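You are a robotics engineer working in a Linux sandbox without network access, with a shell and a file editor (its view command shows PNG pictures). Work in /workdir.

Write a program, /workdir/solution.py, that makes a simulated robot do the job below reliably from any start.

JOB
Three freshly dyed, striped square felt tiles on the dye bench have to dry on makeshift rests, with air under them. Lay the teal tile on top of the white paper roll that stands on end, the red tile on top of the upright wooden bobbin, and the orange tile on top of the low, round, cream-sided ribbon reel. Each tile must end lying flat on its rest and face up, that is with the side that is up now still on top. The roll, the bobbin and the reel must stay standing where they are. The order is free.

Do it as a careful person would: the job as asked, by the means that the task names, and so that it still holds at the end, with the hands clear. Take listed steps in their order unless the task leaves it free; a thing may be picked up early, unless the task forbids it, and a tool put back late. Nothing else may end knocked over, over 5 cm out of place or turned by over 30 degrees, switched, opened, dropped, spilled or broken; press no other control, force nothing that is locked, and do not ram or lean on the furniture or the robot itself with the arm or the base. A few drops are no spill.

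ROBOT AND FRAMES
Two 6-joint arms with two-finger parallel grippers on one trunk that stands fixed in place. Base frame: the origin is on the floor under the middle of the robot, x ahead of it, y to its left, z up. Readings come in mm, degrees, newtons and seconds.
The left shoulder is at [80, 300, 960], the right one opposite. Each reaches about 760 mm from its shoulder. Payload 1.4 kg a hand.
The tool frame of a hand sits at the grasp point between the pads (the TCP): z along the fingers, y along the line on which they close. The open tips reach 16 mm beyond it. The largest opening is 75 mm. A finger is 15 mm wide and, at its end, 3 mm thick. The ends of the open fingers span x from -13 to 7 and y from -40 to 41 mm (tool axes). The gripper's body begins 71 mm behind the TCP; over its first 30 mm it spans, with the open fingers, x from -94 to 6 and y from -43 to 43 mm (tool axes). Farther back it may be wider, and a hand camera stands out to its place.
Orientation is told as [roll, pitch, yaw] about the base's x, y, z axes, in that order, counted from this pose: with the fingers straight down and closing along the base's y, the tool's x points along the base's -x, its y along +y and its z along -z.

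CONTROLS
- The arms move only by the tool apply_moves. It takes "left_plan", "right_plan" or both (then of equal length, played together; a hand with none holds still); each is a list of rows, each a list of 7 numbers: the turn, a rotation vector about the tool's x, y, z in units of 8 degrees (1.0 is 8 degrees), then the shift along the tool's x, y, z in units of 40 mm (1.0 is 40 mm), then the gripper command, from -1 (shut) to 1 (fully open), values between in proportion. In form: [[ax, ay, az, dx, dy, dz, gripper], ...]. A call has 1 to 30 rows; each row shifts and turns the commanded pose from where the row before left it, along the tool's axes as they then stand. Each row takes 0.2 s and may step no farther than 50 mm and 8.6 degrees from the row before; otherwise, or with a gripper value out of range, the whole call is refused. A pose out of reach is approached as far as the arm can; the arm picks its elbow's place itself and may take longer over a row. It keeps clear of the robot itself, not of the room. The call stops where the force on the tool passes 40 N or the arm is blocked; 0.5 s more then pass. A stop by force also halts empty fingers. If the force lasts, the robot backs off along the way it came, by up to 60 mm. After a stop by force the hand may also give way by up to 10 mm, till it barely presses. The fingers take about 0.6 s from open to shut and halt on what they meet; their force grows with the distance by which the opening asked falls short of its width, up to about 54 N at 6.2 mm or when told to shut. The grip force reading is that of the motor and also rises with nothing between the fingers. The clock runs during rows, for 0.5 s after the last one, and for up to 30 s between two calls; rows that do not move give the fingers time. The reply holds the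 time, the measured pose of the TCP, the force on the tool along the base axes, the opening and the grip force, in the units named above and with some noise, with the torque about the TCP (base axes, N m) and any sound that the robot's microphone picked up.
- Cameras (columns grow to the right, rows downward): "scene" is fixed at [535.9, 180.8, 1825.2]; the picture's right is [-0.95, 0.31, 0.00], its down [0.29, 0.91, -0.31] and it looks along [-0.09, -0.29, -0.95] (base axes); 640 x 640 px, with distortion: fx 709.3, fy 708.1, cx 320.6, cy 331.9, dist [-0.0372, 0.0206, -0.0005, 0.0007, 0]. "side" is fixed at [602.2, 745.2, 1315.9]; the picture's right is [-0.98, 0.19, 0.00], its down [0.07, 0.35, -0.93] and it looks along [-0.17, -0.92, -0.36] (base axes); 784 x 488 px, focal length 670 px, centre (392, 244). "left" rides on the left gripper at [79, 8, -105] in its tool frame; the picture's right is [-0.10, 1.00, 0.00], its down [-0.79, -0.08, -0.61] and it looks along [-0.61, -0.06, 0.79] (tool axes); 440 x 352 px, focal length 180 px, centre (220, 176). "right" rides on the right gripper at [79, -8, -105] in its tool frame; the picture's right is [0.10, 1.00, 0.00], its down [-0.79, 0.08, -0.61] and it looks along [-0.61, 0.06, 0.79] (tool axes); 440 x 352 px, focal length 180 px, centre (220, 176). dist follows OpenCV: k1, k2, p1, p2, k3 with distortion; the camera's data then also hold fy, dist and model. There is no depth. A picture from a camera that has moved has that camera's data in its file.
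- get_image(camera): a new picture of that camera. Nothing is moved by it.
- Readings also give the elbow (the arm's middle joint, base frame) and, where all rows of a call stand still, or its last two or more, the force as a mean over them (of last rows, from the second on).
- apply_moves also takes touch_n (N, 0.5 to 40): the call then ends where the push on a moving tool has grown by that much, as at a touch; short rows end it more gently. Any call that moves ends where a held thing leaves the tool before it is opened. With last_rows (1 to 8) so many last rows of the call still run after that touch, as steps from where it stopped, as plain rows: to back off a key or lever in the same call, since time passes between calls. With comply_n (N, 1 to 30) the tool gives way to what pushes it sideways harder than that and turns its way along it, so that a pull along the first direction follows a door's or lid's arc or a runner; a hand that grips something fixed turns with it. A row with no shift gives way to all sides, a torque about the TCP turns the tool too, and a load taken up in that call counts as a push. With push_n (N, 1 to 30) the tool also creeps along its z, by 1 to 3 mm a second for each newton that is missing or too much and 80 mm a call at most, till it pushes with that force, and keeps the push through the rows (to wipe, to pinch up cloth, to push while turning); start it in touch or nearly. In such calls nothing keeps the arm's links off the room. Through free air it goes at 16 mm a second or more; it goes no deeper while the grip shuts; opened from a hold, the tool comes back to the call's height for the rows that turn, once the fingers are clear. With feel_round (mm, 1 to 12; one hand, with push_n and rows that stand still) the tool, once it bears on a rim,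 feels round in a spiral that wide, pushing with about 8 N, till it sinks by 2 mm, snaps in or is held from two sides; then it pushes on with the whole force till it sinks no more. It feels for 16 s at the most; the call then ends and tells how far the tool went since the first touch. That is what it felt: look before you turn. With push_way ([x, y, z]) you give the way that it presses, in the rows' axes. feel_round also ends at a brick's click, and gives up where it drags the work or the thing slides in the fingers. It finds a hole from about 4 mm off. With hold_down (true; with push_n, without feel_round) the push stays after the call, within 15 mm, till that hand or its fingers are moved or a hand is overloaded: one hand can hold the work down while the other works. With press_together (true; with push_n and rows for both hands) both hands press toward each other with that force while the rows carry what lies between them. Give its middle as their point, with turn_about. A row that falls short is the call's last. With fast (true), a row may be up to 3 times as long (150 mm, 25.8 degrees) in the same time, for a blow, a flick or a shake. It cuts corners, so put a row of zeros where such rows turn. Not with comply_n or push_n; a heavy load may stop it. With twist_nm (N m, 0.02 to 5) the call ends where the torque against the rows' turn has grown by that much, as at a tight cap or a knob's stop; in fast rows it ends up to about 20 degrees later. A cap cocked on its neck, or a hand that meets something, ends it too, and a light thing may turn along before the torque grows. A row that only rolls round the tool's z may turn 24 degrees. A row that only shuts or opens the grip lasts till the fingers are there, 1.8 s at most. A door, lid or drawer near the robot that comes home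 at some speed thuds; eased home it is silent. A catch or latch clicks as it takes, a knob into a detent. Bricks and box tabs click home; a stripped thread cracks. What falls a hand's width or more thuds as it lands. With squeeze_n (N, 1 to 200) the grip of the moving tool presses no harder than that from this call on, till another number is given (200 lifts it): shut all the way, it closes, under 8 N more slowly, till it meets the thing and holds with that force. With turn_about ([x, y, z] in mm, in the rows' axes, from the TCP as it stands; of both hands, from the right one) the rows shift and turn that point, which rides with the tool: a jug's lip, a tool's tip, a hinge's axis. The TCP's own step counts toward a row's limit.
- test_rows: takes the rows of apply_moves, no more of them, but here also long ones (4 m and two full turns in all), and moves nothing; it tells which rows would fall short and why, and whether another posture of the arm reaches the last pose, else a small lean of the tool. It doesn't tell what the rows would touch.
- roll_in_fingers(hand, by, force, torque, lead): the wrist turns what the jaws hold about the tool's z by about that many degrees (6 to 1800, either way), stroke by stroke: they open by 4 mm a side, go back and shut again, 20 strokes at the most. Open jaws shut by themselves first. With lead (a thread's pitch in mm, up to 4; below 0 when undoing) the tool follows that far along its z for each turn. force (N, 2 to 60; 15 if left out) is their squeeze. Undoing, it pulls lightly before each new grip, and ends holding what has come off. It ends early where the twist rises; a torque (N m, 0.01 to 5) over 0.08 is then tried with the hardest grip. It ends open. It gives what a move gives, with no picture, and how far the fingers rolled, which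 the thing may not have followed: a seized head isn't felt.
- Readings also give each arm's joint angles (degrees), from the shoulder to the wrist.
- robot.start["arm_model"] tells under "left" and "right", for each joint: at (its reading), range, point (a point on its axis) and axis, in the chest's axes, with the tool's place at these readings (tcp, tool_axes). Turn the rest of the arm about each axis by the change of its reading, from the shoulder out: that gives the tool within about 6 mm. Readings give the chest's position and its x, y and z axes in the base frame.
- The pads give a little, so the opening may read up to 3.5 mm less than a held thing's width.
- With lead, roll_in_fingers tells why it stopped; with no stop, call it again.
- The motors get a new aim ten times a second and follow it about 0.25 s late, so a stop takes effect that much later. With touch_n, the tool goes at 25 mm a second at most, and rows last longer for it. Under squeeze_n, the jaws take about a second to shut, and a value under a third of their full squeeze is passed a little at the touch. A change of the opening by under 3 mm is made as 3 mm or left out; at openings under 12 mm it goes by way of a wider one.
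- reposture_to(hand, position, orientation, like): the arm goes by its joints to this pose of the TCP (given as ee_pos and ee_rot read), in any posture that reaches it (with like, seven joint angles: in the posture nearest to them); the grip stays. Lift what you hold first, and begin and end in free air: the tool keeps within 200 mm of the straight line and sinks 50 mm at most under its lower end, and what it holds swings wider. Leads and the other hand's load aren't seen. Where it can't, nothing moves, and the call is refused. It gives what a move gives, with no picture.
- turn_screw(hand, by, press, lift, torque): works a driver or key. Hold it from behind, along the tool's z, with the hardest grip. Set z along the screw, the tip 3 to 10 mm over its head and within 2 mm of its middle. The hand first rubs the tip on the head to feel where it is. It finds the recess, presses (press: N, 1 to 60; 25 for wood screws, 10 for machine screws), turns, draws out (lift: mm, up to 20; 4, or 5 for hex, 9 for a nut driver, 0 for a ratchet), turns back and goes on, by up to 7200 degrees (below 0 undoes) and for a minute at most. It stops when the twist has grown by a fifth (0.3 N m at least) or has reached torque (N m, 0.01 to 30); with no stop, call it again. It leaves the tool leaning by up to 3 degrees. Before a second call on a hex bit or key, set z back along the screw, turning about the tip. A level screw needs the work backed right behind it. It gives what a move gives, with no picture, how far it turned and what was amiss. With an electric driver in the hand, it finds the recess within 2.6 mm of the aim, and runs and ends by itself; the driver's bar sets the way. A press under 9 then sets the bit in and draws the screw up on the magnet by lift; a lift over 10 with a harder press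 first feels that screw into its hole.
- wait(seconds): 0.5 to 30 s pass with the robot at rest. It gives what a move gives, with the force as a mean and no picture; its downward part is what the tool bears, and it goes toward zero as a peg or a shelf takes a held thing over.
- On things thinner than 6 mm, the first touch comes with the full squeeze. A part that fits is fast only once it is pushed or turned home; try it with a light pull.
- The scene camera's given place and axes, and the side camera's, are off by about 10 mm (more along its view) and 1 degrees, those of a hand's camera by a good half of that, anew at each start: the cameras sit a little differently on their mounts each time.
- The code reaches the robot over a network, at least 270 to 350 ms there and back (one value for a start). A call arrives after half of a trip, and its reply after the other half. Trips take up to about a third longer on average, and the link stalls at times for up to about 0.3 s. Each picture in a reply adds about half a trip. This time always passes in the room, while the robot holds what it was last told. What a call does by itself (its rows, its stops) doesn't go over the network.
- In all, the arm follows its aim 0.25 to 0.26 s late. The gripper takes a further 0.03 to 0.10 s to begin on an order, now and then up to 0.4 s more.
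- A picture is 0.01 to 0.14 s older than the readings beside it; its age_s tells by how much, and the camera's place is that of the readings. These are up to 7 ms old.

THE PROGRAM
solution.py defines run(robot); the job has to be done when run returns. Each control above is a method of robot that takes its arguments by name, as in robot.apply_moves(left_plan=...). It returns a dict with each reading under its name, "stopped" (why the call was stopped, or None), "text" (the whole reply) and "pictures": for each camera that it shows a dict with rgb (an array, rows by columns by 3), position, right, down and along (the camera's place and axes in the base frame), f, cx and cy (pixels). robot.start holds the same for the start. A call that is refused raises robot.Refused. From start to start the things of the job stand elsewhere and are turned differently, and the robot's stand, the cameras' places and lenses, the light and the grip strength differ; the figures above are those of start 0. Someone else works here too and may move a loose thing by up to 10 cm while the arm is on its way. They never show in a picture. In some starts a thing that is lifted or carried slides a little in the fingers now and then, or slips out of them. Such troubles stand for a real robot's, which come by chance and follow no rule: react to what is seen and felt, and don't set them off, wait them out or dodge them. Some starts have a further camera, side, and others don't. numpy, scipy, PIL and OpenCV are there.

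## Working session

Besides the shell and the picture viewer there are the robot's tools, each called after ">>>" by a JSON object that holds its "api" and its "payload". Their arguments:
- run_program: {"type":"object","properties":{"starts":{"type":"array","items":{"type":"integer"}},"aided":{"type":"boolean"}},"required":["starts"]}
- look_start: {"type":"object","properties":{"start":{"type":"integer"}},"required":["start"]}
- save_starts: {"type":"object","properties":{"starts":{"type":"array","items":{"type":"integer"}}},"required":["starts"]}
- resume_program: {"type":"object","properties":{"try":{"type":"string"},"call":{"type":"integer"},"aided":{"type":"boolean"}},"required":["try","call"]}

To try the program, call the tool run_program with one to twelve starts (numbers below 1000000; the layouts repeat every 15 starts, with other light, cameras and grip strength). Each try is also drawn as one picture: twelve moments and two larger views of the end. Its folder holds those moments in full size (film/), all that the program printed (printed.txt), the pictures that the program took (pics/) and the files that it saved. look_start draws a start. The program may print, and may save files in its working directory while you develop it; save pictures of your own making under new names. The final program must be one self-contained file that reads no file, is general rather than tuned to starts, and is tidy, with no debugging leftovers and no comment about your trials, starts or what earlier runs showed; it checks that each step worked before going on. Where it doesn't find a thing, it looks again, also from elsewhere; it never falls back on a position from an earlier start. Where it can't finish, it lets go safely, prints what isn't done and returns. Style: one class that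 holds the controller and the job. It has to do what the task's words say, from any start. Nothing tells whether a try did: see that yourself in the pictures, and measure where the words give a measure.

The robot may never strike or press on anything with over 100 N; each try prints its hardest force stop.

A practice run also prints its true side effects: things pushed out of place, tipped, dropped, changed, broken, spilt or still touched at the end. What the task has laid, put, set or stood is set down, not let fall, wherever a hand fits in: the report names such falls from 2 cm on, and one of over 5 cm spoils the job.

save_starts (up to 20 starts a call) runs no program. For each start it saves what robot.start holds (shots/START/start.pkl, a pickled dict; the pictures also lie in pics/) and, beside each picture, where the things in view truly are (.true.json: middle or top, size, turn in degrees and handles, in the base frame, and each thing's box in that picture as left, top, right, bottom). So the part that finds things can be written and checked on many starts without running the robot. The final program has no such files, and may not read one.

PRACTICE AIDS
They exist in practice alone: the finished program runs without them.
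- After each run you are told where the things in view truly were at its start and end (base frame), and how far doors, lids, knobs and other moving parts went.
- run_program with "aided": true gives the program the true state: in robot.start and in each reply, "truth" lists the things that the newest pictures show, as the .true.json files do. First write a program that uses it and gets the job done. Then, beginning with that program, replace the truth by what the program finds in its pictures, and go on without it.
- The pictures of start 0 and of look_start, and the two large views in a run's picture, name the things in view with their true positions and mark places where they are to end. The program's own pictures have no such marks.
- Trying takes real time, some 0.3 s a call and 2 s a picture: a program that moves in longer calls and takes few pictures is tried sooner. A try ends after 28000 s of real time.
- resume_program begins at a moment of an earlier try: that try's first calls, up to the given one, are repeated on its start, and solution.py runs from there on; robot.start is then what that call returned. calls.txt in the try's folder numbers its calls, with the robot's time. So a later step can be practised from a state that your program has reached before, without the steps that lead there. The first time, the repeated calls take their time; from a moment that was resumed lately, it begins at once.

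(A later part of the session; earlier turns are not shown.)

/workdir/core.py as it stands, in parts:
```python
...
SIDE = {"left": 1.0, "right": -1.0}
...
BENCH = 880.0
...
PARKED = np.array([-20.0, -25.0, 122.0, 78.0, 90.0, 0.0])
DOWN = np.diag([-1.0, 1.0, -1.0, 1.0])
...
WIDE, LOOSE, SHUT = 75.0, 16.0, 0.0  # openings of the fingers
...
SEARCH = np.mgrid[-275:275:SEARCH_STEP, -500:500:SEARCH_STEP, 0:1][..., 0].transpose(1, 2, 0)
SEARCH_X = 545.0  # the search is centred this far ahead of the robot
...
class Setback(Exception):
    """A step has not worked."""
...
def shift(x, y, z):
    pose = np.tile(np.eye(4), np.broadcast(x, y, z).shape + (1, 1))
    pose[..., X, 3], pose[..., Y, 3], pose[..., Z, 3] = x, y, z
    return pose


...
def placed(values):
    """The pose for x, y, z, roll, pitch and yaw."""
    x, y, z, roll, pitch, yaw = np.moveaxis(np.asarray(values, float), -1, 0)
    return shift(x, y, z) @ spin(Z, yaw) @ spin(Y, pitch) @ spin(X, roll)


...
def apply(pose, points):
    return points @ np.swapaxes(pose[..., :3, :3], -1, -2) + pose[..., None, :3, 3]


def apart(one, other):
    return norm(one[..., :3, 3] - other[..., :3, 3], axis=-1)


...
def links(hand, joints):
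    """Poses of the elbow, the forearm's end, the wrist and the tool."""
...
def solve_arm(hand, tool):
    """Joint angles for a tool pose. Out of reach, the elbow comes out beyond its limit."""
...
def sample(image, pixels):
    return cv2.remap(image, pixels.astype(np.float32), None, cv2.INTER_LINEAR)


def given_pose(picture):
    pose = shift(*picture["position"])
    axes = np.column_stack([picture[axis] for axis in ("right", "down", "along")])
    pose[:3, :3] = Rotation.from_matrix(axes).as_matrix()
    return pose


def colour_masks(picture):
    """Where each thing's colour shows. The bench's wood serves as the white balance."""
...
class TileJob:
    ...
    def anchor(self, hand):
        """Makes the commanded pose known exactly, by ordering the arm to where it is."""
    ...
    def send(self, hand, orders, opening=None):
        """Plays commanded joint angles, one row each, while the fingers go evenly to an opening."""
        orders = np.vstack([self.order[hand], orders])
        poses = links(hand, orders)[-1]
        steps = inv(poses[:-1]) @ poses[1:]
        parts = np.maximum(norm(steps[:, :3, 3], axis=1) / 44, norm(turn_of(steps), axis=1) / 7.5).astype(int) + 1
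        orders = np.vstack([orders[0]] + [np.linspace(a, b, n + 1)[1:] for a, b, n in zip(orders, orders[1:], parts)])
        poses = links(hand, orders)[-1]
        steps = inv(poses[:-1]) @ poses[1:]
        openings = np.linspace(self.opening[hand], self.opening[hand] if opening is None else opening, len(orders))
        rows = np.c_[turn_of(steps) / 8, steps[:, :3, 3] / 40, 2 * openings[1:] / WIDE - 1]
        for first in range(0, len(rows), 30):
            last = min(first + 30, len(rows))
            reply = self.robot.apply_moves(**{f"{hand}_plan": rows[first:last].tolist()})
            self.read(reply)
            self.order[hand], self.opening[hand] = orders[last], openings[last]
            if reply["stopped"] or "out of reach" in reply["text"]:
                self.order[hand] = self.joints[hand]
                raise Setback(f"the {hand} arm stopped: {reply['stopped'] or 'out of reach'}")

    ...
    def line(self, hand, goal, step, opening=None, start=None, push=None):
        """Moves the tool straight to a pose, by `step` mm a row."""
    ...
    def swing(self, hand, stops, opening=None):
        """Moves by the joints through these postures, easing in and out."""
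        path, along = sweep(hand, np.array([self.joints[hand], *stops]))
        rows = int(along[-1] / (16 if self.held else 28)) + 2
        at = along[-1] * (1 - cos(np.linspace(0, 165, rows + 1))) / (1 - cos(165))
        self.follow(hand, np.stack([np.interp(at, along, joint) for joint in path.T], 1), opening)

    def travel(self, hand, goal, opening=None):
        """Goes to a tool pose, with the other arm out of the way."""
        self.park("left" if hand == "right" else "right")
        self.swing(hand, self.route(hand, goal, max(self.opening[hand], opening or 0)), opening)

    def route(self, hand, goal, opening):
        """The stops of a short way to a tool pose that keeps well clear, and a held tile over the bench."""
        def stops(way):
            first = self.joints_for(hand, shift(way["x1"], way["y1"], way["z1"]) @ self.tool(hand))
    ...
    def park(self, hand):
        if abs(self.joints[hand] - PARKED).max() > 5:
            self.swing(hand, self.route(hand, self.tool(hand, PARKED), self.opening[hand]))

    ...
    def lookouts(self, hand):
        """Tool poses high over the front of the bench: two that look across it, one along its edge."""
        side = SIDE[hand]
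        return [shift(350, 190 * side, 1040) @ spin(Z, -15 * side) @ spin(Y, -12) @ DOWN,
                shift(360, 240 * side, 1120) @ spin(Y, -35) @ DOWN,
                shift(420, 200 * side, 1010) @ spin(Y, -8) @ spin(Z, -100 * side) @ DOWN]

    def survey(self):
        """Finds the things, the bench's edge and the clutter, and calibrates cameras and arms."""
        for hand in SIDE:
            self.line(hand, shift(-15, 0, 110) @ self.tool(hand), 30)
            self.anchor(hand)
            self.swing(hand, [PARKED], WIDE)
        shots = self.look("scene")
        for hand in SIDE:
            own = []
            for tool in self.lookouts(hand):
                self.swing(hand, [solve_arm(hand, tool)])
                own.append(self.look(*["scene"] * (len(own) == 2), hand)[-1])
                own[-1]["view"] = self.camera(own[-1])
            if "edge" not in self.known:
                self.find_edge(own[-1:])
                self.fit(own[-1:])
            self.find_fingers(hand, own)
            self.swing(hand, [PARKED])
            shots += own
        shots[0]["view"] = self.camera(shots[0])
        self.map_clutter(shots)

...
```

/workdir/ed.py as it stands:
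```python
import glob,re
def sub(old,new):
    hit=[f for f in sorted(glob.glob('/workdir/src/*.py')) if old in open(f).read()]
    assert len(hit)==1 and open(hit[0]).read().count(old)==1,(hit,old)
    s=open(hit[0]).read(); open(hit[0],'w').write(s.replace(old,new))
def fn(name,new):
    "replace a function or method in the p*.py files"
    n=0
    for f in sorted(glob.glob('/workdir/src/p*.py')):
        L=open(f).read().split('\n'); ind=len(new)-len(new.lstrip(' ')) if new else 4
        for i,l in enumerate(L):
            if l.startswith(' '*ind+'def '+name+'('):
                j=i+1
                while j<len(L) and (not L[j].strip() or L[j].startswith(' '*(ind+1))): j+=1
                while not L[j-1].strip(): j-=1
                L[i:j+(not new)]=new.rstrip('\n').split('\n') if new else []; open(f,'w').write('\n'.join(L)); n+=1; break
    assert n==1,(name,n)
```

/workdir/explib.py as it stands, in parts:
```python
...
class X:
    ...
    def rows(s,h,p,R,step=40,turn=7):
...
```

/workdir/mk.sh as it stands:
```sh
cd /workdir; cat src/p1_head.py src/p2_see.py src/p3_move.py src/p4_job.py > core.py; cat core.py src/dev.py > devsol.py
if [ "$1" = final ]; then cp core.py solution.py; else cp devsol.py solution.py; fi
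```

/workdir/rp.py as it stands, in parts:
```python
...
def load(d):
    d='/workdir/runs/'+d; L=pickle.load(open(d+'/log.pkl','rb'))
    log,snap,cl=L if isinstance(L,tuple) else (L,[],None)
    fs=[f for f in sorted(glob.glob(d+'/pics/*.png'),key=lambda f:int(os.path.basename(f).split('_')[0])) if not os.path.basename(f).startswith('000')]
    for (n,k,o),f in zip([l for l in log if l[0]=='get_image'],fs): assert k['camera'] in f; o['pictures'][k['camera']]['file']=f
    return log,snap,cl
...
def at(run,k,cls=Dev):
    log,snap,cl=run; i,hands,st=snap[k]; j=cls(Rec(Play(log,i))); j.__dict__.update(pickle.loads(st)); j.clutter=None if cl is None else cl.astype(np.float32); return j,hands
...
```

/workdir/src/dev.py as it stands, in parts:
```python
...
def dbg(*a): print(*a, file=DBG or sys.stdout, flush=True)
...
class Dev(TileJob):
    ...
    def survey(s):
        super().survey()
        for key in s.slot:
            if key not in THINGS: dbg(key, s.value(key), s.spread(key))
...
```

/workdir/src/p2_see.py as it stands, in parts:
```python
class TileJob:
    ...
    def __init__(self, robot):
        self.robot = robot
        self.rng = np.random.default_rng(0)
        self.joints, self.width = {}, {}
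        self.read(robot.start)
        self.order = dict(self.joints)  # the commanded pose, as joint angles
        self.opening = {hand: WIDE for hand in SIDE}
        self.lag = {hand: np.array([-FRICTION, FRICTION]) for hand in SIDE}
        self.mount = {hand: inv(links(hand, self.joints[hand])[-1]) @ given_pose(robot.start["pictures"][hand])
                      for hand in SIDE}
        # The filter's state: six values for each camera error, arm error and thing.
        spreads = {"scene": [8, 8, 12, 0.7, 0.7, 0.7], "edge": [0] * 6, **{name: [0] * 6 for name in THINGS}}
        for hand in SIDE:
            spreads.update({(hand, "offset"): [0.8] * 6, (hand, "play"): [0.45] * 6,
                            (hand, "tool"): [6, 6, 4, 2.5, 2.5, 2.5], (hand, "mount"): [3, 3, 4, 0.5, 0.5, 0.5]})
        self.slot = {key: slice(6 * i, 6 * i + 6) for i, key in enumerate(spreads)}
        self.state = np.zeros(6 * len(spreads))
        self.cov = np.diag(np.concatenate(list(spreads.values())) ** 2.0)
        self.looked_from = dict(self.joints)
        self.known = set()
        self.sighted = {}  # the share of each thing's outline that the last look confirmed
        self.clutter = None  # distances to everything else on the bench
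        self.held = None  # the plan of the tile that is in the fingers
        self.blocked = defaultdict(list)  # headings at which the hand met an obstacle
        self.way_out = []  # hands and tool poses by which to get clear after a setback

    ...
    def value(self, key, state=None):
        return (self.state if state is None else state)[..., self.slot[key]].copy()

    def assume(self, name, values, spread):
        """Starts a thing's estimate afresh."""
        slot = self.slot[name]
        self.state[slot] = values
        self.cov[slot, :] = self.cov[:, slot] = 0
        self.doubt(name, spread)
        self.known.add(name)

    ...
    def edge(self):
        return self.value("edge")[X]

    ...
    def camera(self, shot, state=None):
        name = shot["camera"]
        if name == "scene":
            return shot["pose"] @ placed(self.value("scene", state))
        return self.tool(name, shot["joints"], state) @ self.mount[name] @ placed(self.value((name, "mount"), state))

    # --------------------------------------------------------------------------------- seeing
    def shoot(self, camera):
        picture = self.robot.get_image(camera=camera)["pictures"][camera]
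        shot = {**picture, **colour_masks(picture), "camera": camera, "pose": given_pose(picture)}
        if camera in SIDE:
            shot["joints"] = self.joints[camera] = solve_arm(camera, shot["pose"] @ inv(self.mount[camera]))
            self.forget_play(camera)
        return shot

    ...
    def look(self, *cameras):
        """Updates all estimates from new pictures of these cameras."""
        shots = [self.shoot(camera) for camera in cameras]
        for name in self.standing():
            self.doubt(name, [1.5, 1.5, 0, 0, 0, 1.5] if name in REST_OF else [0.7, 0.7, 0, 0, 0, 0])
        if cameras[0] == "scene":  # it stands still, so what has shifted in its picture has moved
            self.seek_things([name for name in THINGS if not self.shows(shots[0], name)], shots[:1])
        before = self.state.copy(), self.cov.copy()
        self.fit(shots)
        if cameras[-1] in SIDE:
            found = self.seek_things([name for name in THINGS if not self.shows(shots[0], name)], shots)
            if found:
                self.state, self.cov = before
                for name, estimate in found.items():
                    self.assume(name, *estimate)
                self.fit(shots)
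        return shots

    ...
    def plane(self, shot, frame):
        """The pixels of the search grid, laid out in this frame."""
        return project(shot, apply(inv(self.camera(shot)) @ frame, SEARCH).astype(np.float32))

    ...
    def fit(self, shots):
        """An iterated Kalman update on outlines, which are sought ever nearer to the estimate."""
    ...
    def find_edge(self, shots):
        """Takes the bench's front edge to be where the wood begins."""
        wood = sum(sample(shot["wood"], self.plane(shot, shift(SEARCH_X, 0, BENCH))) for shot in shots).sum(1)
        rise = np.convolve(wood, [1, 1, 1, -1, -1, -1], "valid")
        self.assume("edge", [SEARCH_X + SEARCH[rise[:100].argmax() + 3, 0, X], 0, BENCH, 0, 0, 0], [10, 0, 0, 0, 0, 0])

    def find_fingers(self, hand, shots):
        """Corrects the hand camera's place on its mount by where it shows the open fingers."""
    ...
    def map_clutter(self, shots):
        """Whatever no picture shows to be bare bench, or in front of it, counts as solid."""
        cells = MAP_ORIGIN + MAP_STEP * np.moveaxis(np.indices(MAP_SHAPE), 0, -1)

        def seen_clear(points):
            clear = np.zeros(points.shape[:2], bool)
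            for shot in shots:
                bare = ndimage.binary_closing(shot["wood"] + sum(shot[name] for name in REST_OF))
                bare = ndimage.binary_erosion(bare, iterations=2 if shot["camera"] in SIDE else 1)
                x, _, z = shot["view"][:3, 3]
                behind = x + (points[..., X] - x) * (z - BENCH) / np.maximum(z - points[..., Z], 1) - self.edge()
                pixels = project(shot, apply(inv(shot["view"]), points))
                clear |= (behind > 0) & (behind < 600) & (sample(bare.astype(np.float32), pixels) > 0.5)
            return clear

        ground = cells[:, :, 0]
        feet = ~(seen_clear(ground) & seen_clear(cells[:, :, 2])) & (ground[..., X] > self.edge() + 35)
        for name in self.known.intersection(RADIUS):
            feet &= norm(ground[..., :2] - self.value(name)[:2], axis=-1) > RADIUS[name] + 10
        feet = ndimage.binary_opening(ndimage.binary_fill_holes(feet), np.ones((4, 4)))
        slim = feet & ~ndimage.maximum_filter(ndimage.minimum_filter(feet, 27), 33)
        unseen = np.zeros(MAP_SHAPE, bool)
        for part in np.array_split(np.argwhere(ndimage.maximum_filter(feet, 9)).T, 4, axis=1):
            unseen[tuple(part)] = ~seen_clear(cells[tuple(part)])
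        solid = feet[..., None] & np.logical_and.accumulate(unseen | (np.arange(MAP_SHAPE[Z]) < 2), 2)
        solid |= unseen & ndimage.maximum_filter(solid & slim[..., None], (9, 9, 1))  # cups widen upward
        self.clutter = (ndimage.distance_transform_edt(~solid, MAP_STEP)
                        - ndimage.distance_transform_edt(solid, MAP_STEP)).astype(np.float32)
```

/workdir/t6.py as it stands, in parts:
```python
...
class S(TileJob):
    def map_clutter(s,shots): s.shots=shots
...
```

```bash
cd /workdir && cat runs/015_start18/printed.txt; grep -n '!!\|RECOVER\|PLAN\|STROKE' runs/015_start18/dbg.txt | cut -c1-330; ls runs/015_start18 runs/015_start18/film
```

```text
The teal tile: the right arm stopped: stopped in row 11 (right hand): the arm was blocked (forearm on something outside); the commanded pose is now the measured one.
37:PLAN orange left -1 x=400.5 y=247.8 turn=-0.6 ahead=47.1 beside=48.2 pinch_heading=-40.7 pinch_tilt=28.2 gape=55.9 run_up=48.0 lay_heading=-32.4 lay_tilt=18.4 off_x=-1.7 off_y=-0.5 release=30.6 veer=4.0 cost=12.7 4.4s
38:STROKE 0.5285561995390808 dx=19.5 dy=0.1 lean=10.9 roll=-50.4 left
51:PLAN orange left -1 x=401.3 y=249.1 turn=-1.5 ahead=47.3 beside=47.9 pinch_heading=-41.0 pinch_tilt=28.2 gape=56.0 run_up=52.5 lay_heading=-35.7 lay_tilt=18.4 off_x=-1.7 off_y=-0.1 release=30.7 veer=4.9 cost=12.6 1.7s
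73:PLAN teal right 1 x=398.5 y=-316.4 turn=-53.6 ahead=60.5 beside=-11.3 pinch_heading=20.7 pinch_tilt=28.4 gape=56.0 run_up=43.5 lay_heading=-22.4 lay_tilt=11.1 off_x=-3.0 off_y=-0.6 release=37.2 veer=29.7 cost=10.4 4.3s
74:STROKE 0.7222634190574458 dx=22.1 dy=5.2 lean=11.9 roll=-66.2 right
80:STROKE 1.671242334726045 dx=22.8 dy=-14.5 lean=11.3 roll=95.8 right
81:  !! 70 None {'the right forearm leant on something, up to 15 N': ''}
84:  !! 73 None {'the right forearm leant on something, up to 24 N': ''}
86:  !! 74 stopped in row 11 (right hand): the arm was blocked (forearm on something outside); the commanded pose is now the measured one {'the right forearm leant on something, up to 26 N': '', 'stops so far': 1, 'stopped in row 11 (right hand)': 'the arm was blocked (forearm on something outside); the commanded pose is now the
87:RECOVER Setback('the right arm stopped: stopped in row 11 (right hand): the arm was blocked (forearm on something outside); the commanded pose is now the measured one')
88:  !! 75 None {'stops so far': 1}
89:  !! 76 None {'stops so far': 1}
91:PLAN teal right 1 x=398.0 y=-383.7 turn=-39.8 ahead=58.8 beside=-3.5 pinch_heading=8.4 pinch_tilt=28.1 gape=56.0 run_up=40.5 lay_heading=-24.8 lay_tilt=9.0 off_x=-2.1 off_y=0.2 release=36.1 veer=-50.0 cost=9.4 4.0s
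92:STROKE 1.6295314378794792 dx=26.4 dy=0.3 lean=18.6 roll=92.7 right
93:  !! 78 None {'stops so far': 1}
96:  !! 81 None {'stops so far': 1}
98:  !! 82 None {'stops so far': 1}
100:  !! 83 None {'stops so far': 1}
104:  !! 86 None {'stops so far': 1}
108:  !! 89 None {'stops so far': 1}
111:PLAN teal right 1 x=396.9 y=-383.5 turn=-44.1 ahead=59.6 beside=-7.6 pinch_heading=12.2 pinch_tilt=27.8 gape=55.1 run_up=39.9 lay_heading=-20.2 lay_tilt=12.0 off_x=-2.4 off_y=0.6 release=39.2 veer=-43.2 cost=9.6 1.8s
112:  !! 92 None {'stops so far': 1}
113:  !! 93 None {'stops so far': 1}
116:  !! 96 None {'stops so far': 1}
118:  !! 97 None {'stops so far': 1}
121:  !! 100 None {'stops so far': 1}
123:  !! 101 None {'stops so far': 1}
125:  !! 102 None {'stops so far': 1}
127:  !! 103 None {'stops so far': 1}
130:  !! 106 None {'stops so far': 1}
131:  !! 107 None {'stops so far': 1}
134:  !! 110 None {'stops so far': 1}
136:  !! 111 None {'stops so far': 1}
139:  !! 114 None {'stops so far': 1}
142:  !! 115 None {'stops so far': 1}
143:  !! 116 None {'stops so far': 1}
145:  !! 117 None {'stops so far': 1}
147:  !! 118 None {'stops so far': 1}
151:PLAN red left -1 x=395.5 y=-33.7 turn=73.3 ahead=53.2 beside=32.2 pinch_heading=-37.3 pinch_tilt=28.0 gape=56.0 run_up=53.3 lay_heading=-64.4 lay_tilt=2.0 off_x=-0.4 off_y=0.3 release=46.0 veer=49.9 cost=5.7 4.4s
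152:STROKE 1.079309847900638 dx=23.2 dy=-0.2 lean=20.7 roll=56.5 left
153:  !! 121 None {'stops so far': 1}
154:  !! 122 None {'stops so far': 1}
156:  !! 123 None {'stops so far': 1}
159:  !! 126 None {'stops so far': 1}
161:  !! 127 None {'stops so far': 1}
163:  !! 128 None {'stops so far': 1}
167:  !! 131 None {'stops so far': 1}
171:  !! 134 None {'stops so far': 1}
174:PLAN red left -1 x=397.0 y=-34.3 turn=69.4 ahead=55.1 beside=29.1 pinch_heading=-36.9 pinch_tilt=27.9 gape=56.0 run_up=55.1 lay_heading=-59.2 lay_tilt=2.0 off_x=-0.6 off_y=0.4 release=45.8 veer=48.9 cost=5.8 1.9s
175:  !! 137 None {'stops so far': 1}
178:  !! 140 None {'stops so far': 1}
181:  !! 143 None {'stops so far': 1}
183:  !! 144 None {'stops so far': 1}
185:  !! 145 None {'stops so far': 1}
187:  !! 146 None {'stops so far': 1}
190:  !! 149 None {'stops so far': 1}
193:  !! 152 None {'stops so far': 1}
195:  !! 153 None {'stops so far': 1}
198:  !! 156 None {'stops so far': 1}
201:  !! 157 None {'stops so far': 1}
202:  !! 158 None {'stops so far': 1}
204:  !! 159 None {'stops so far': 1}
206:  !! 160 None {'stops so far': 1}
208:  !! 161 None {'stops so far': 1}
212:  !! 164 None {'stops so far': 1}
runs/015_start18:
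calls.txt
dbg.txt
film
film.png
log.pkl
pics
printed.txt
solution.py

runs/015_start18/film:
00_0s.png
01_31s.png
02_63s.png
03_100s.png
04_127s.png
05_165s.png
06_200s.png
07_237s.png
08_282s.png
09_302s.png
10_326s.png
11_348s.png
```

```bash
cd /workdir && sed -n 72,100p runs/015_start18/dbg.txt | cut -c1-260; sed -n 66,80p runs/015_start18/calls.txt | cut -c1-150; grep -l "leant" runs/01[45]*/dbg.txt; grep -h "leant" runs/01[45]*/dbg.txt | cut -c1-150
```

```text
  assume orange [627.4  78.7 909.    0.    0.  -36.2]
PLAN teal right 1 x=398.5 y=-316.4 turn=-53.6 ahead=60.5 beside=-11.3 pinch_heading=20.7 pinch_tilt=28.4 gape=56.0 run_up=43.5 lay_heading=-22.4 lay_tilt=11.1 off_x=-3.0 off_y=-0.6 release=37.2 veer=29.7 cost=10.4 4.3s
STROKE 0.7222634190574458 dx=22.1 dy=5.2 lean=11.9 roll=-66.2 right
    mv#65 l n23 to [181.9 345.  983.1] err [0.5 0.1 1.1] w 31.4 F [1.5, -1.7, -0.2]
    mv#66 r n19 to [ 484.2 -291.9  931.4] err [-0.7 -0.3  1.2] w 0.0 F [-8.5, 0.1, -1.7]
  assume teal [ 495. -380.  883.    0.    0.  -30.]
  assume teal [ 495. -380.  883.    0.    0.  -30.]
  look17 sr ora -5,4 (1.0) tea -0,-19 (0.6) red -6,4 (0.9) ree -6,4 (0.0) rol -6,5 (1.0) bob -6,5 (0.8) edge 374.4 (1.0) 0.9s
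STROKE 1.671242334726045 dx=22.8 dy=-14.5 lean=11.3 roll=95.8 right
  !! 70 None {'the right forearm leant on something, up to 15 N': ''}
    mv#70 r n28 to [ 516.3 -401.4  931.7] err [-6.1 -5.8 22. ] w 0.0 F [-1.9, -2.7, 6.3]
  look18 sr ora -5,4 (1.0) tea -7,4 (0.9) red -6,4 (0.9) ree -7,4 (0.0) rol -6,5 (1.0) bob -6,4 (0.8) edge 374.0 (1.0) 0.6s
  !! 73 None {'the right forearm leant on something, up to 24 N': ''}
    mv#73 r n6 to [ 518.6 -400.5  911.7] err [-2.7 -4.1 33.3] w 0.0 F [-7.0, -1.4, 8.7]
  !! 74 stopped in row 11 (right hand): the arm was blocked (forearm on something outside); the commanded pose is now the measured one {'the right forearm leant on something, up to 26 N': '', 'stops so far': 1, 'stopped in row 11 (right hand)': 'the arm was bl
RECOVER Setback('the right arm stopped: stopped in row 11 (right hand): the arm was blocked (forearm on something outside); the commanded pose is now the measured one')
  !! 75 None {'stops so far': 1}
  !! 76 None {'stops so far': 1}
  look19 s ora -5,4 (1.0) tea -6,4 (0.3) red -6,4 (0.9) ree -7,4 (0.0) rol -6,5 (1.0) bob -6,4 (0.8) edge 374.0 (1.0) 0.3s
PLAN teal right 1 x=398.0 y=-383.7 turn=-39.8 ahead=58.8 beside=-3.5 pinch_heading=8.4 pinch_tilt=28.1 gape=56.0 run_up=40.5 lay_heading=-24.8 lay_tilt=9.0 off_x=-2.1 off_y=0.2 release=36.1 veer=-50.0 cost=9.4 4.0s
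STROKE 1.6295314378794792 dx=26.4 dy=0.3 lean=18.6 roll=92.7 right
  !! 78 None {'stops so far': 1}
    mv#78 r n8 to [ 520.5 -385.5  931.2] err [ 1.3  3.1 -9.7] w 0.0 F [-7.1, 0.8, -0.5]
  look20 sr ora -6,4 (1.0) tea -9,5 (0.7) red -6,4 (0.9) ree -7,4 (0.0) rol -7,5 (1.0) bob -7,4 (0.8) edge 373.9 (1.0) 0.6s
  !! 81 None {'stops so far': 1}
    mv#81 r n3 to [ 518.2 -384.5  911.2] err [ 2.6 -0.3 -0.9] w 0.0 F [4.0, 0.5, 1.6]
  !! 82 None {'stops so far': 1}
    mv#82 r n5 to [ 518.2 -384.5  891.2] err [ 2.7  1.  15.6] w 0.0 F [1.1, 1.2, 10.6]
  !! 83 None {'stops so far': 1}
66 143.8 s apply_moves
67 144.1 s get_image
68 144.6 s get_image
69 153.1 s apply_moves
70 155.5 s apply_moves
71 155.8 s get_image
72 156.3 s get_image
73 158.9 s apply_moves
74 162.4 s apply_moves
75 163.4 s reposture_to
76 164.4 s reposture_to
77 164.7 s get_image
78 172.2 s apply_moves
79 172.5 s get_image
80 173.0 s get_image
runs/015_start18/dbg.txt
  !! 70 None {'the right forearm leant on something, up to 15 N': ''}
  !! 73 None {'the right forearm leant on something, up to 24 N': ''}
  !! 74 stopped in row 11 (right hand): the arm was blocked (forearm on something outside); the commanded pose is now the measured one {'the right for
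```

View /workdir/runs/015_start18/film/05_165s.png

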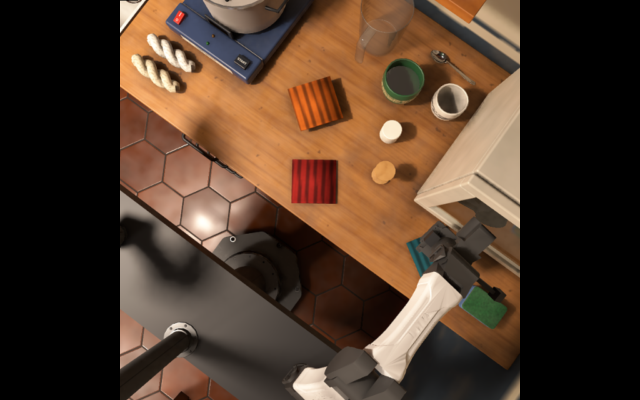

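```bash
cd /workdir && cat pl.py; cat t6.py; cat seq.py; cat > a5.py <<'E'
import pickle,numpy as np
from core import *
np.set_printoptions(precision=0,suppress=True,linewidth=200)
log,SNAP,cl=pickle.load(open('runs/015_start18/log.pkl','rb'))
for n in (70,73,74):
    r=log[n][2]; q=solve_arm('right',placed([*r['right_ee_pos'],*r['right_ee_rot']])@DOWN)
    e,f,w,t=links('right',q)
    print(n,q,'forearm',f[:3,3],'wrist',w[:3,3],'motor',apply(w,np.array([[-55,0,0]])),'tool',t[:3,3])
cl=cl.astype(float)
for z in (900,1000,1100,1150,1200,1250,1300):
    k=(z-880)//10
    print(z,[int(200+5*np.argmax(cl[:,(y+700)//5,k]<0)) for y in range(-560,-140,30)])
T=log[0][2]['truth']; T=T['things'] if isinstance(T,dict) else T
for a in T: print({k:(np.round(v).tolist() if k in('centre','size') else v) for k,v in a.items() if k not in('box','boxes')})
E
python3 a5.py
```

```text
from rp import *
import devsol
def G(d,lim=9): return {k[:5]:round(float(v)) for k,v in d.items() if v<lim}
def explain(j,p):
    h,t=p['hand'],p['tile']; P=j.pinch_poses(p); L=j.lay_poses(p)
    print(fmt({k:(round(v) if isinstance(v,float) else v) for k,v in p.items() if k!='lying'}),'| pinch',round(float(j.pinch_cost(p))),'lay',round(float(j.lay_cost(p))))
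    for n,tool,w in (('Pa',P.around,p['gape']),('Pc',P.clear,p['gape']),('La',L.around,p['release']),('Lc',L.clear,p['release'])):
        q=j.joints_for(h,tool); print('  ',n,q.astype(int),G(j.arm_gaps(h,q,w,[t])),end='')
    print(G(j.gaps(apply(L.tile,tile_points()),without=(t,REST_OF[t]))))
if __name__=='__main__':
    run=load(sys.argv[1]); j,h=at(run,int(sys.argv[2]),TileJob); j.blocked=defaultdict(list)
    for t in sys.argv[3:]:
        for g in itertools.product(SIDE,(1,-1)):
            p=j.make_plan(t,True,[g])
            if p['cost']<200: explain(j,p)
from rp import *
import pickle,os
class S(TileJob):
    def map_clutter(s,shots): s.shots=shots
def get(r):
    f=f'/workdir/v/survey_{r}.pkl'
    if not os.path.exists(f):
        log,_,_=load(r); j=S(Play(log)); j.survey(); d=dict(j.__dict__); del d['robot']; pickle.dump((d,log[0][2]),open(f,'wb'))
    d,st=pickle.load(open(f,'rb')); j=TileJob.__new__(TileJob); j.__dict__.update(d); return j,st
if __name__=='__main__':
    ims=[]
    for r in sys.argv[1:]:
        j,st=get(r); t=time.time(); j.map_clutter(j.shots); print(round(time.time()-t,1),j.edge())
        row=[]
        for lev in (0,3,5,8,12,25):
            im=cv2.cvtColor((np.where(j.clutter[:,:,lev]<0,60,230)).astype(np.uint8),cv2.COLOR_GRAY2BGR); im=cv2.resize(im,None,fx=2,fy=2,interpolation=0)
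            for n in RADIUS: c=(j.value(n)[:2]-MAP_ORIGIN[:2])/2.5; cv2.circle(im,(int(c[1]),int(c[0])),int(RADIUS[n]/2.5),(255,0,0),1)
            T=st['truth']; T=T['things'] if isinstance(T,dict) else T
            y0=[a for a in T if a['name']=='indigo vat'][0]['centre'][1]-370; e=380 if j.edge()>355 else 330
            c=(np.array([e+410,y0-70])-MAP_ORIGIN[:2])/2.5; cv2.circle(im,(int(c[1]),int(c[0])),18,(0,200,0),1)
            c=(np.array([e+192,y0-260])-MAP_ORIGIN[:2])/2.5; cv2.rectangle(im,(int(c[1]),int(c[0])),(0,300),(0,0,255),1)
            c=(np.array([e+195,y0+225])-MAP_ORIGIN[:2])/2.5; cv2.rectangle(im,(int(c[1]),int(c[0])),(600,300),(0,0,255),1)
            im=im[::-1,::-1][:220,60:500].copy(); cv2.putText(im,f'{r} z{lev*10}',(3,212),0,.4,(0,0,255)); row.append(im)
        ims.append(np.vstack([np.hstack(row[:3]),np.hstack(row[3:])]))
    cv2.imwrite('v/a.png',np.vstack(ims))
# re-runs the filter over a whole recorded run with the current code
from rp import *
import devsol
from multiprocessing import Pool
def things(o): T=o.get('truth') or []; return T['things'] if isinstance(T,dict) else T
def one(r):
    devsol.DBG=open(f'/workdir/v/seq_{r}.txt','w')
    run=load(r); log,snap,_=run; j=None; H=[];S=[];R=[]; own={h:[] for h in SIDE}
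    for k,(i,h,_) in enumerate(snap):
        o,h=at(run,k)
        if j is None: j=Dev(o.robot)
        j.robot=o.robot; j.joints=o.joints
        for t in REST_OF:
            if t in o.known and (o.is_held(t)!=j.is_held(t) or o.spread(t)[0]>9): j.assume(t,o.value(t),o.spread(t))
            elif o.is_held(t): j.doubt(t,[4,4,0,0,0,3])
            elif t not in o.known and k: j.assume(t,[0]*6,[0]*6); j.known.discard(t)
        if k>int(os.environ.get("K",99)): break
        j.held=o.held; shots=j.look(*h)
        if 1<=k<=6:
            own[h[-1]].append(shots[-1])
            if k==3: j.find_edge(shots[-1:]); j.fit(shots[-1:])
            if k%3==0: j.find_fingers(h[-1],own[h[-1]])
        if k<7: continue
        E={}
        for n in j.known-{'edge'}:
            v=j.pose(n)[:3,3]-[0,0,HEIGHT.get(n,0)/2]; c=[a for a in things(log[i][2]) if TRUE.get(a['name'])==n or (n in REST_OF and a['name']=='felted coaster')]
            if c:
                e=min((v-a['centre'] for a in c),key=norm)
                if norm(e)<60: E[n]=e
        m=np.median(list(E.values()),0)*[1,1,0]
        for n,e in E.items(): (H if j.is_held(n) else S if n in REST_OF else R).append([*(e-m),k])
        for t in REST_OF:
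            if t in j.standing() and not j.is_level(t): j.level(t)
    def st(A):
        A=np.array(A); w=norm(A[:,:3],axis=1).argmax(); return f"rms {np.sqrt((A[:,:3]**2).mean(0))} worst {A[w]}"
    return f"{r} held {st(H)} | tiles {st(S)} | rests {st(R)} | off {m[:2]}"
if __name__=='__main__':
    for l in Pool(4).map(one,sys.argv[1:]): print(' '.join(l.split()))
70 [ -8.  31.  73.  62.  91. -90.] forearm [ 463. -355. 1190.] wrist [ 482. -357. 1118.] motor [[ 535. -364. 1133.]] tool [ 518. -410.  958.]
73 [ -8.  30.  77.  56.  91. -90.] forearm [ 461. -354. 1174.] wrist [ 482. -356. 1103.] motor [[ 535. -363. 1119.]] tool [ 525. -409.  945.]
74 [ -8.  29.  79.  52.  91. -90.] forearm [ 456. -354. 1170.] wrist [ 480. -357. 1101.] motor [[ 532. -364. 1119.]] tool [ 529. -411.  945.]
900 [430, 430, 430, 585, 585, 585, 585, 585, 585, 590, 585, 815, 795, 785]
1000 [590, 425, 620, 650, 670, 675, 670, 640, 605, 590, 585, 200, 765, 765]
1100 [590, 615, 620, 650, 670, 675, 670, 640, 605, 590, 585, 200, 200, 200]
1150 [590, 615, 620, 650, 670, 675, 670, 640, 605, 590, 585, 200, 200, 200]
1200 [590, 615, 620, 650, 670, 675, 670, 640, 605, 590, 585, 200, 200, 200]
1250 [590, 615, 620, 650, 670, 675, 670, 640, 605, 590, 585, 200, 200, 200]
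1300 [590, 615, 620, 650, 670, 675, 670, 640, 605, 590, 585, 200, 200, 200]
{'name': 'felted coaster', 'centre': [472.0, -304.0, 883.0], 'size': [110.0, 110.0, 6.0], 'yaw': 57.0, 'tilt': 0, 'foot_top_z': [880.0, 886.0]}
{'name': 'spare till roll', 'centre': [685.0, -118.0, 905.0], 'size': [48.0, 48.0, 50.0], 'yaw': -164.0, 'tilt': 0, 'foot_top_z': [880.0, 930.0]}
{'name': 'felted coaster', 'centre': [476.0, -36.0, 883.0], 'size': [110.0, 110.0, 6.0], 'yaw': -145.0, 'tilt': 0, 'foot_top_z': [880.0, 886.0]}
{'name': 'wooden bobbin', 'centre': [589.0, -162.0, 915.0], 'size': [48.0, 46.0, 70.0], 'yaw': -22.0, 'tilt': 0, 'foot_top_z': [880.0, 950.0]}
{'name': 'felted coaster', 'centre': [460.0, 248.0, 883.0], 'size': [110.0, 110.0, 6.0], 'yaw': -131.0, 'tilt': 0, 'foot_top_z': [880.0, 886.0]}
{'name': 'ribbon reel', 'centre': [635.0, 76.0, 893.0], 'size': [84.0, 84.0, 26.0], 'yaw': 12.0, 'tilt': 0, 'foot_top_z': [880.0, 906.0]}
{'name': 'wool skein', 'centre': [460.0, 450.0, 900.0], 'size': [124.0, 44.0, 40.0], 'yaw': 90.0, 'tilt': 0, 'foot_top_z': [880.0, 920.0]}
{'name': 'wool skein', 'centre': [525.0, 450.0, 900.0], 'size': [124.0, 44.0, 40.0], 'yaw': 90.0, 'tilt': 0, 'foot_top_z': [880.0, 920.0]}
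{'name': 'sponge', 'centre': [470.0, -550.0, 896.0], 'corners': [[440.0, -505.0, 883.0], [440.0, -595.0, 883.0], [500.0, -595.0, 883.0], [500.0, -505.0, 909.0]], 'top_z': 912.0}
{'name': 'indigo vat start key', 'centre': [606.0, 275.0, 929.0], 'handles': [[606.0, 275.0, 935.0]], 'moves': 'slides', 'axis': [0.0, 0.0, -1.0], 'now': -0.0, 'shut_open': [0.0, 6.0]}
{'name': 'dye bench undyed drawer', 'centre': [580.0, 300.0, 743.0], 'handles': [[366.0, 300.0, 750.0]], 'moves': 'slides', 'axis': [-1.0, 0.0, 0.0], 'now': 0.0, 'shut_open': [0.0, 328.0]}
{'name': 'indigo vat power switch', 'centre': [605.0, 470.0, 929.0], 'handles': [[604.0, 470.0, 935.0]], 'moves': 'turns', 'axis': [0.0, 1.0, 0.0], 'pivot': [606.0, 470.0, 926.0], 'now': -12.0, 'shut_open': [-12.0, 12.0]}
{'name': 'drying cabinet door', 'centre': [587.0, -425.0, 1093.0], 'handles': [[542.0, -566.0, 1100.0]], 'moves': 'turns', 'axis': [0.0, 0.0, -1.0], 'pivot': [588.0, -260.0, 880.0], 'now': 0.0, 'shut_open': [0.0, 105.0]}
{'name': 'dye bench indigo drawer', 'centre': [580.0, 300.0, 618.0], 'handles': [[366.0, 300.0, 625.0]], 'moves': 'slides', 'axis': [-1.0, 0.0, 0.0], 'now': 0.0, 'shut_open': [0.0, 328.0]}
{'name': 'indigo vat', 'centre': [720.0, 370.0, 965.0], 'size': [273.0, 290.0, 170.0], 'yaw': -90.0, 'tilt': 0, 'foot_top_z': [880.0, 1050.0]}
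```

```bash
cd /workdir && cat rp.py | head -40; cat > a5.py <<'E'
from rp import *
import glob
for r in sorted(glob.glob('runs/01[45]_*')):
    r=r[5:]; run=load(r); log,snap,cl=run; cl=cl.astype(float)
    T=log[0][2]['truth']; T=T['things'] if isinstance(T,dict) else T
    y0=[a for a in T if a['name']=='indigo vat'][0]['centre'][1]-370
    D=[]
    for k in (2,4,5,7,12,20,len(snap)-1):
        if k>=len(snap): continue
        j,h=at(run,k); P=given_pose(log[0][2]['pictures']['scene'])
        D.append(apply(P@placed(j.value('scene'))@inv(P),np.array([[545,0,880.]]))[0]-[545,0,880])
    D=np.array(D); e=380 if j.edge()>355 else 330
    print(r,int(y0),'drift',' '.join('%.0f,%.0f'%tuple(d[:2]) for d in D-D[-1]),'| front',[int(200+5*np.argmax(cl[:,int(y+y0+700)//5,22]<0)-j.edge()-192) for y in range(-560,-260,40)])
E
python3 a5.py
```

```text
from devsol import *
import glob,os
def load(d):
    d='/workdir/runs/'+d; L=pickle.load(open(d+'/log.pkl','rb'))
    log,snap,cl=L if isinstance(L,tuple) else (L,[],None)
    fs=[f for f in sorted(glob.glob(d+'/pics/*.png'),key=lambda f:int(os.path.basename(f).split('_')[0])) if not os.path.basename(f).startswith('000')]
    for (n,k,o),f in zip([l for l in log if l[0]=='get_image'],fs): assert k['camera'] in f; o['pictures'][k['camera']]['file']=f
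    return log,snap,cl
class Play:
    class Refused(Exception): pass
    def __init__(s,log,i=1): s.log=log; s.i=i; s.start=log[0][2]
    def __getattr__(s,name):
        def f(**k):
            n,kk,o=s.log[s.i]; s.i+=1; assert n==name,(n,name)
            if n=='get_image': p=o['pictures'][k['camera']]; o={**o,'pictures':{k['camera']:{**p,'rgb':cv2.imread(p['file'])[...,::-1].copy()}}}
            return o
        return f
def at(run,k,cls=Dev):
    log,snap,cl=run; i,hands,st=snap[k]; j=cls(Rec(Play(log,i))); j.__dict__.update(pickle.loads(st)); j.clutter=None if cl is None else cl.astype(np.float32); return j,hands
def draw(j,shot,sc=1.5):
    im=(255*(shot['rgb'][...,::-1]/255)**.7).astype(np.uint8); im=cv2.resize(im,None,fx=sc,fy=sc,interpolation=cv2.INTER_CUBIC)
    for n in j.known:
        o=j.outline(shot,n)
        if o:
            px,f=trace(shot,'wood' if n=='edge' else n,o[1],o[2],3)[:2]
            for p,ok in zip(o[1][::2],f[::2]): cv2.circle(im,tuple(np.round((p+.5)*sc-.5).astype(int)),1,(0,255,0) if ok else (255,0,255),-1)
    return im
def show(d,ks,cols=2):
    run=load(d); ims=[]
    for k in ks:
        j,h=at(run,k); shots=j.look(*h); row=[]
        c=project(shots[0],apply(inv(j.camera(shots[0])),(j.tool(h[-1])@shift(0,0,30))[None,:3,3] if h[-1] in SIDE else np.array([[600,0,900.]])))[0]
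        row.append(cv2.getRectSubPix(draw(j,shots[0],1.1),(330,352),tuple(float(v) for v in c*1.1)))
        row.append(draw(j,shots[-1],1) if h[-1] in SIDE else np.zeros((352,440,3),np.uint8)); ims.append(np.hstack(row)); cv2.putText(ims[-1],str(k),(3,15),0,.6,(0,255,255))
    while len(ims)%cols: ims.append(ims[0]*0)
    cv2.imwrite('/workdir/v/a.png',np.vstack([np.hstack(ims[i:i+cols]) for i in range(0,len(ims),cols)]))
if __name__=='__main__': show(sys.argv[1],list(map(int,sys.argv[2:])))
014_start0 0 drift 6,-4 3,1 2,1 0,-1 -0,-1 -0,-1 0,0 | front [7, 7, 7, 7, 12, 12, 12, 12]
014_start1 0 drift 10,-5 4,-0 4,0 1,0 1,-0 -0,-1 0,0 | front [-173, -163, 11, 61, 136, 16, 11, 16]
014_start2 50 drift 0,18 3,7 3,7 -3,2 -1,1 -1,-0 0,0 | front [11, 6, 6, 66, 66, 66, 51, 11]
014_start3 0 drift -3,-4 1,-4 2,-3 -0,-3 -0,-2 -1,0 0,0 | front [8, 8, 8, 8, 8, 8, 8, 3]
014_start4 50 drift -10,-10 -5,-2 -4,-1 -3,-2 -2,-1 -0,-1 0,0 | front [-1, -1, 3, 3, 3, 3, 13, 13]Traceback (most recent call last):
  File "/workdir/a5.py", line 6, in <module>
    y0=[a for a in T if a['name']=='indigo vat'][0]['centre'][1]-370
       ~~~~~~~~~~~~~~~~~~~~~~~~~~~~~~~~~~~~~~~~~^^^
IndexError: list index out of range
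```

```bash
cd /workdir && python3 - <<'E'
import glob,re,numpy as np
E=[]
for f in sorted(glob.glob('runs/01[45]_*/dbg.txt')):
    for l in open(f):
        m=re.search(r'mv#(\d+) (\w) n(\d+) to \[(.*?)\] err \[(.*?)\] w (\S+)',l)
        if m and int(m[3])>=9:
            to=np.array(m[4].split(),float); e=np.array(m[5].split(),float)
            if to[2]>925: E.append((round(np.linalg.norm(e),1),f[5:16],m[1],m[3],to.tolist(),e.tolist(),m[6]))
E.sort(reverse=True); print(len(E)); [print(e) for e in E[:12]]
E
cat e.py | head -5
```

```text
443
(np.float64(59.6), '014_start3/', '121', '21', [603.8, -115.1, 933.0], [9.1, 0.9, 58.9], '45.5')
(np.float64(58.6), '014_start3/', '120', '15', [603.8, -115.1, 933.0], [6.2, 0.5, 58.3], '45.3')
(np.float64(47.5), '014_start3/', '285', '41', [389.9, -233.7, 968.3], [-37.8, -12.8, -25.8], '0.0')
(np.float64(46.9), '014_start3/', '273', '42', [389.0, -232.1, 965.1], [-37.2, -11.8, -26.1], '0.0')
(np.float64(45.5), '014_start3/', '237', '43', [390.9, -245.9, 949.5], [-35.2, -9.9, -27.1], '0.0')
(np.float64(42.1), '014_start3/', '249', '43', [387.5, -234.0, 954.4], [-34.3, -10.4, -22.1], '0.0')
(np.float64(40.8), '014_start3/', '261', '42', [385.1, -229.9, 959.1], [-33.8, -10.1, -20.5], '0.0')
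(np.float64(36.9), '014_start7/', '175', '31', [604.3, 3.0, 932.6], [10.4, -4.0, 35.2], '0.0')
(np.float64(36.9), '014_start3/', '351', '41', [395.8, -185.4, 975.3], [-29.4, -9.8, -20.0], '0.0')
(np.float64(36.9), '014_start3/', '315', '42', [388.8, -186.0, 974.6], [-30.1, -8.1, -19.8], '0.0')
(np.float64(36.7), '014_start3/', '300', '40', [392.8, -181.1, 974.5], [-29.3, -7.3, -20.8], '0.0')
(np.float64(34.6), '014_start3/', '339', '41', [396.2, -183.0, 975.4], [-28.3, -7.9, -18.2], '0.0')
from ed import *
sub('''            score = np.maximum(score, fit * steep)
''','''            beyond = cells - sight * HEIGHT[name] / np.maximum(sight[..., Z:], 1)
            own_foot = (away > 12) & (norm(beyond[..., :2] - self.value(name)[:2], axis=-1) < 12)
            score = np.maximum(score, fit * (steep & ~own_foot))
```

```bash
cd /workdir && python3 - <<'E'
import glob,re,numpy as np
E=[]
for f in sorted(glob.glob('runs/015_*/dbg.txt')+glob.glob('runs/014_start[01459]/dbg.txt')):
    for l in open(f):
        m=re.search(r'mv#(\d+) (\w) n(\d+) to \[(.*?)\] err \[(.*?)\] w (\S+)',l)
        if m and int(m[3])>=9:
            to=np.array(m[4].split(),float); e=np.array(m[5].split(),float)
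            if to[2]>925: E.append((round(float(np.linalg.norm(e)),1),f[5:16],m[1],m[3],to.tolist(),e.tolist(),m[6]))
E.sort(reverse=True); print(len(E)); [print(e) for e in E[:8]]
E
```

```text
284
(23.6, '015_start18', '70', '28', [516.3, -401.4, 931.7], [-6.1, -5.8, 22.0], '0.0')
(10.4, '015_start11', '92', '10', [317.9, -258.1, 925.6], [-0.6, 0.6, -10.4], '15.6')
(9.7, '014_start9/', '115', '14', [527.1, -36.6, 930.5], [-1.3, -1.8, 9.4], '0.0')
(7.4, '015_start8/', '66', '23', [456.4, -297.9, 931.1], [-5.5, 2.5, -4.3], '0.0')
(6.9, '014_start9/', '158', '33', [198.9, 353.6, 983.0], [4.4, 4.7, 2.5], '44.1')
(6.6, '014_start0/', '56', '25', [544.4, 136.9, 982.8], [-2.1, 1.1, -6.2], '3.4')
(6.5, '015_start11', '106', '11', [466.6, -198.1, 933.0], [0.8, 0.6, -6.4], '44.5')
(6.4, '015_start12', '46', '15', [352.2, 226.0, 951.9], [-0.4, -0.7, -6.3], '16.0')
```

```bash
cd /workdir && cp -r src src_015 && cat > e.py <<'E'
from ed import *
# ---- map: common frame, glass doors
sub('''        # The filter's state: six values''','''        self.mount["scene"] = given_pose(robot.start["pictures"]["scene"])
        # The filter's state: six values''')
sub('''            return shot["pose"] @ placed(self.value("scene", state))
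        return self.tool(name, shot["joints"], state) @ self.mount[name] @ placed(self.value((name, "mount"), state))
''','''            return self.mount[name] @ placed(self.value(name, state))
        return self.tool(name, shot["joints"], state) @ self.mount[name] @ placed(self.value((name, "mount"), state))

    def landmark(self):
        """The spot on the bench in the middle of the scene picture. All estimates drift along with it."""
        camera = self.camera({"camera": "scene"})
        return shift(*camera[:3, 3] + camera[:3, Z] * (BENCH - camera[Z, 3]) / camera[Z, Z])
''')
sub('''        shot = {**picture, **colour_masks(picture), "camera": camera, "pose": given_pose(picture)}
        if camera in SIDE:
            shot["joints"] = self.joints[camera] = solve_arm(camera, shot["pose"] @ inv(self.mount[camera]))
''','''        shot = {**picture, **colour_masks(picture), "camera": camera}
        if camera in SIDE:
            shot["joints"] = self.joints[camera] = solve_arm(camera, given_pose(picture) @ inv(self.mount[camera]))
''')
sub('''                self.fit(shots)
        return shots
''','''                self.fit(shots)
        for shot in shots:
            shot["view"] = inv(self.landmark()) @ self.camera(shot)
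        return shots
''')
sub('''                x, _, z = shot["view"][:3, 3]
''','''                view = self.landmark() @ shot["view"]
                x, _, z = view[:3, 3]
''')
sub('''apply(inv(shot["view"]), points))''','''apply(inv(view), points))''')
sub('''  # cups widen upward
''','''  # cups widen upward
        tall = solid[..., 10:]
        tall |= feet[..., None] & ndimage.binary_closing(tall, np.ones((1, 61, 1)))  # a door may be of glass
        tall |= ndimage.maximum_filter1d(tall, 7, axis=X, origin=-3)  # and handles stand out toward the robot
''')
fn('survey','''    def survey(self):
        """Finds the things, the bench's edge and the clutter, and calibrates cameras and arms."""
        for hand in SIDE:
            self.line(hand, shift(-15, 0, 110) @ self.tool(hand), 30)
            self.anchor(hand)
            self.swing(hand, [PARKED], WIDE)
        shots = self.look("scene")
        for hand in SIDE:
            for tool, cameras in zip(self.lookouts(hand), ([hand], [hand], ["scene", hand])):
                self.swing(hand, [solve_arm(hand, tool)])
                shots.append(self.look(*cameras)[-1])
            if "edge" not in self.known:
                self.find_edge(shots[-1])
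            self.find_fingers(hand, shots[-3:])
            self.swing(hand, [PARKED])
        self.map_clutter(shots)
''')
fn('find_edge','''    def find_edge(self, shot):
        """Takes the bench's front edge to be where the wood begins."""
        wood = sample(shot["wood"], self.plane(shot, shift(SEARCH_X, 0, BENCH))).sum(1)
        rise = np.convolve(wood, [1, 1, 1, -1, -1, -1], "valid")
        x = SEARCH_X + SEARCH[rise[:100].argmax() + 3, 0, X]
        self.assume("edge", [x, 0, BENCH, 0, 0, 0], [10, 0, 0, 0, 0, 0])
        self.fit([shot])
''')
# ---- moving
sub('''            reply = self.robot.apply_moves(**{f"{hand}_plan": rows[first:last].tolist()})
''','''            try:
                reply = self.robot.apply_moves(**{f"{hand}_plan": rows[first:last].tolist()})
            except self.robot.Refused as refusal:
                raise Setback(f"a move was refused: {refusal}") from refusal
''')
fn('travel','''    def travel(self, hand, goal, opening=None):
        """Goes to a tool pose, with the other arm out of the way."""
        self.park("left" if hand == "right" else "right")
        stops = self.route(hand, goal, max(self.opening[hand], opening or 0))
        self.swing(hand, stops, opening)
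        if apart(self.tool(hand), self.tool(hand, stops[-1])) > 15:
            raise Setback(f"something holds the {hand} arm back")
''')
E
python3 e.py && sh mk.sh && sed -i 's/j.find_edge(shots\[-1:\]); j.fit(shots\[-1:\])/j.find_edge(shots[-1])/' seq.py && rm -f v/survey_*.pkl && sed -i 's/for lev in (0,3,5,8,12,25)/for lev in (0,5,8,11,16,25)/' t6.py && python3 t6.py 015_start18 014_start2 014_start1
```

```text
0.9 375.62291797592957
0.9 373.1943729500373
0.9 381.8407292816114
```

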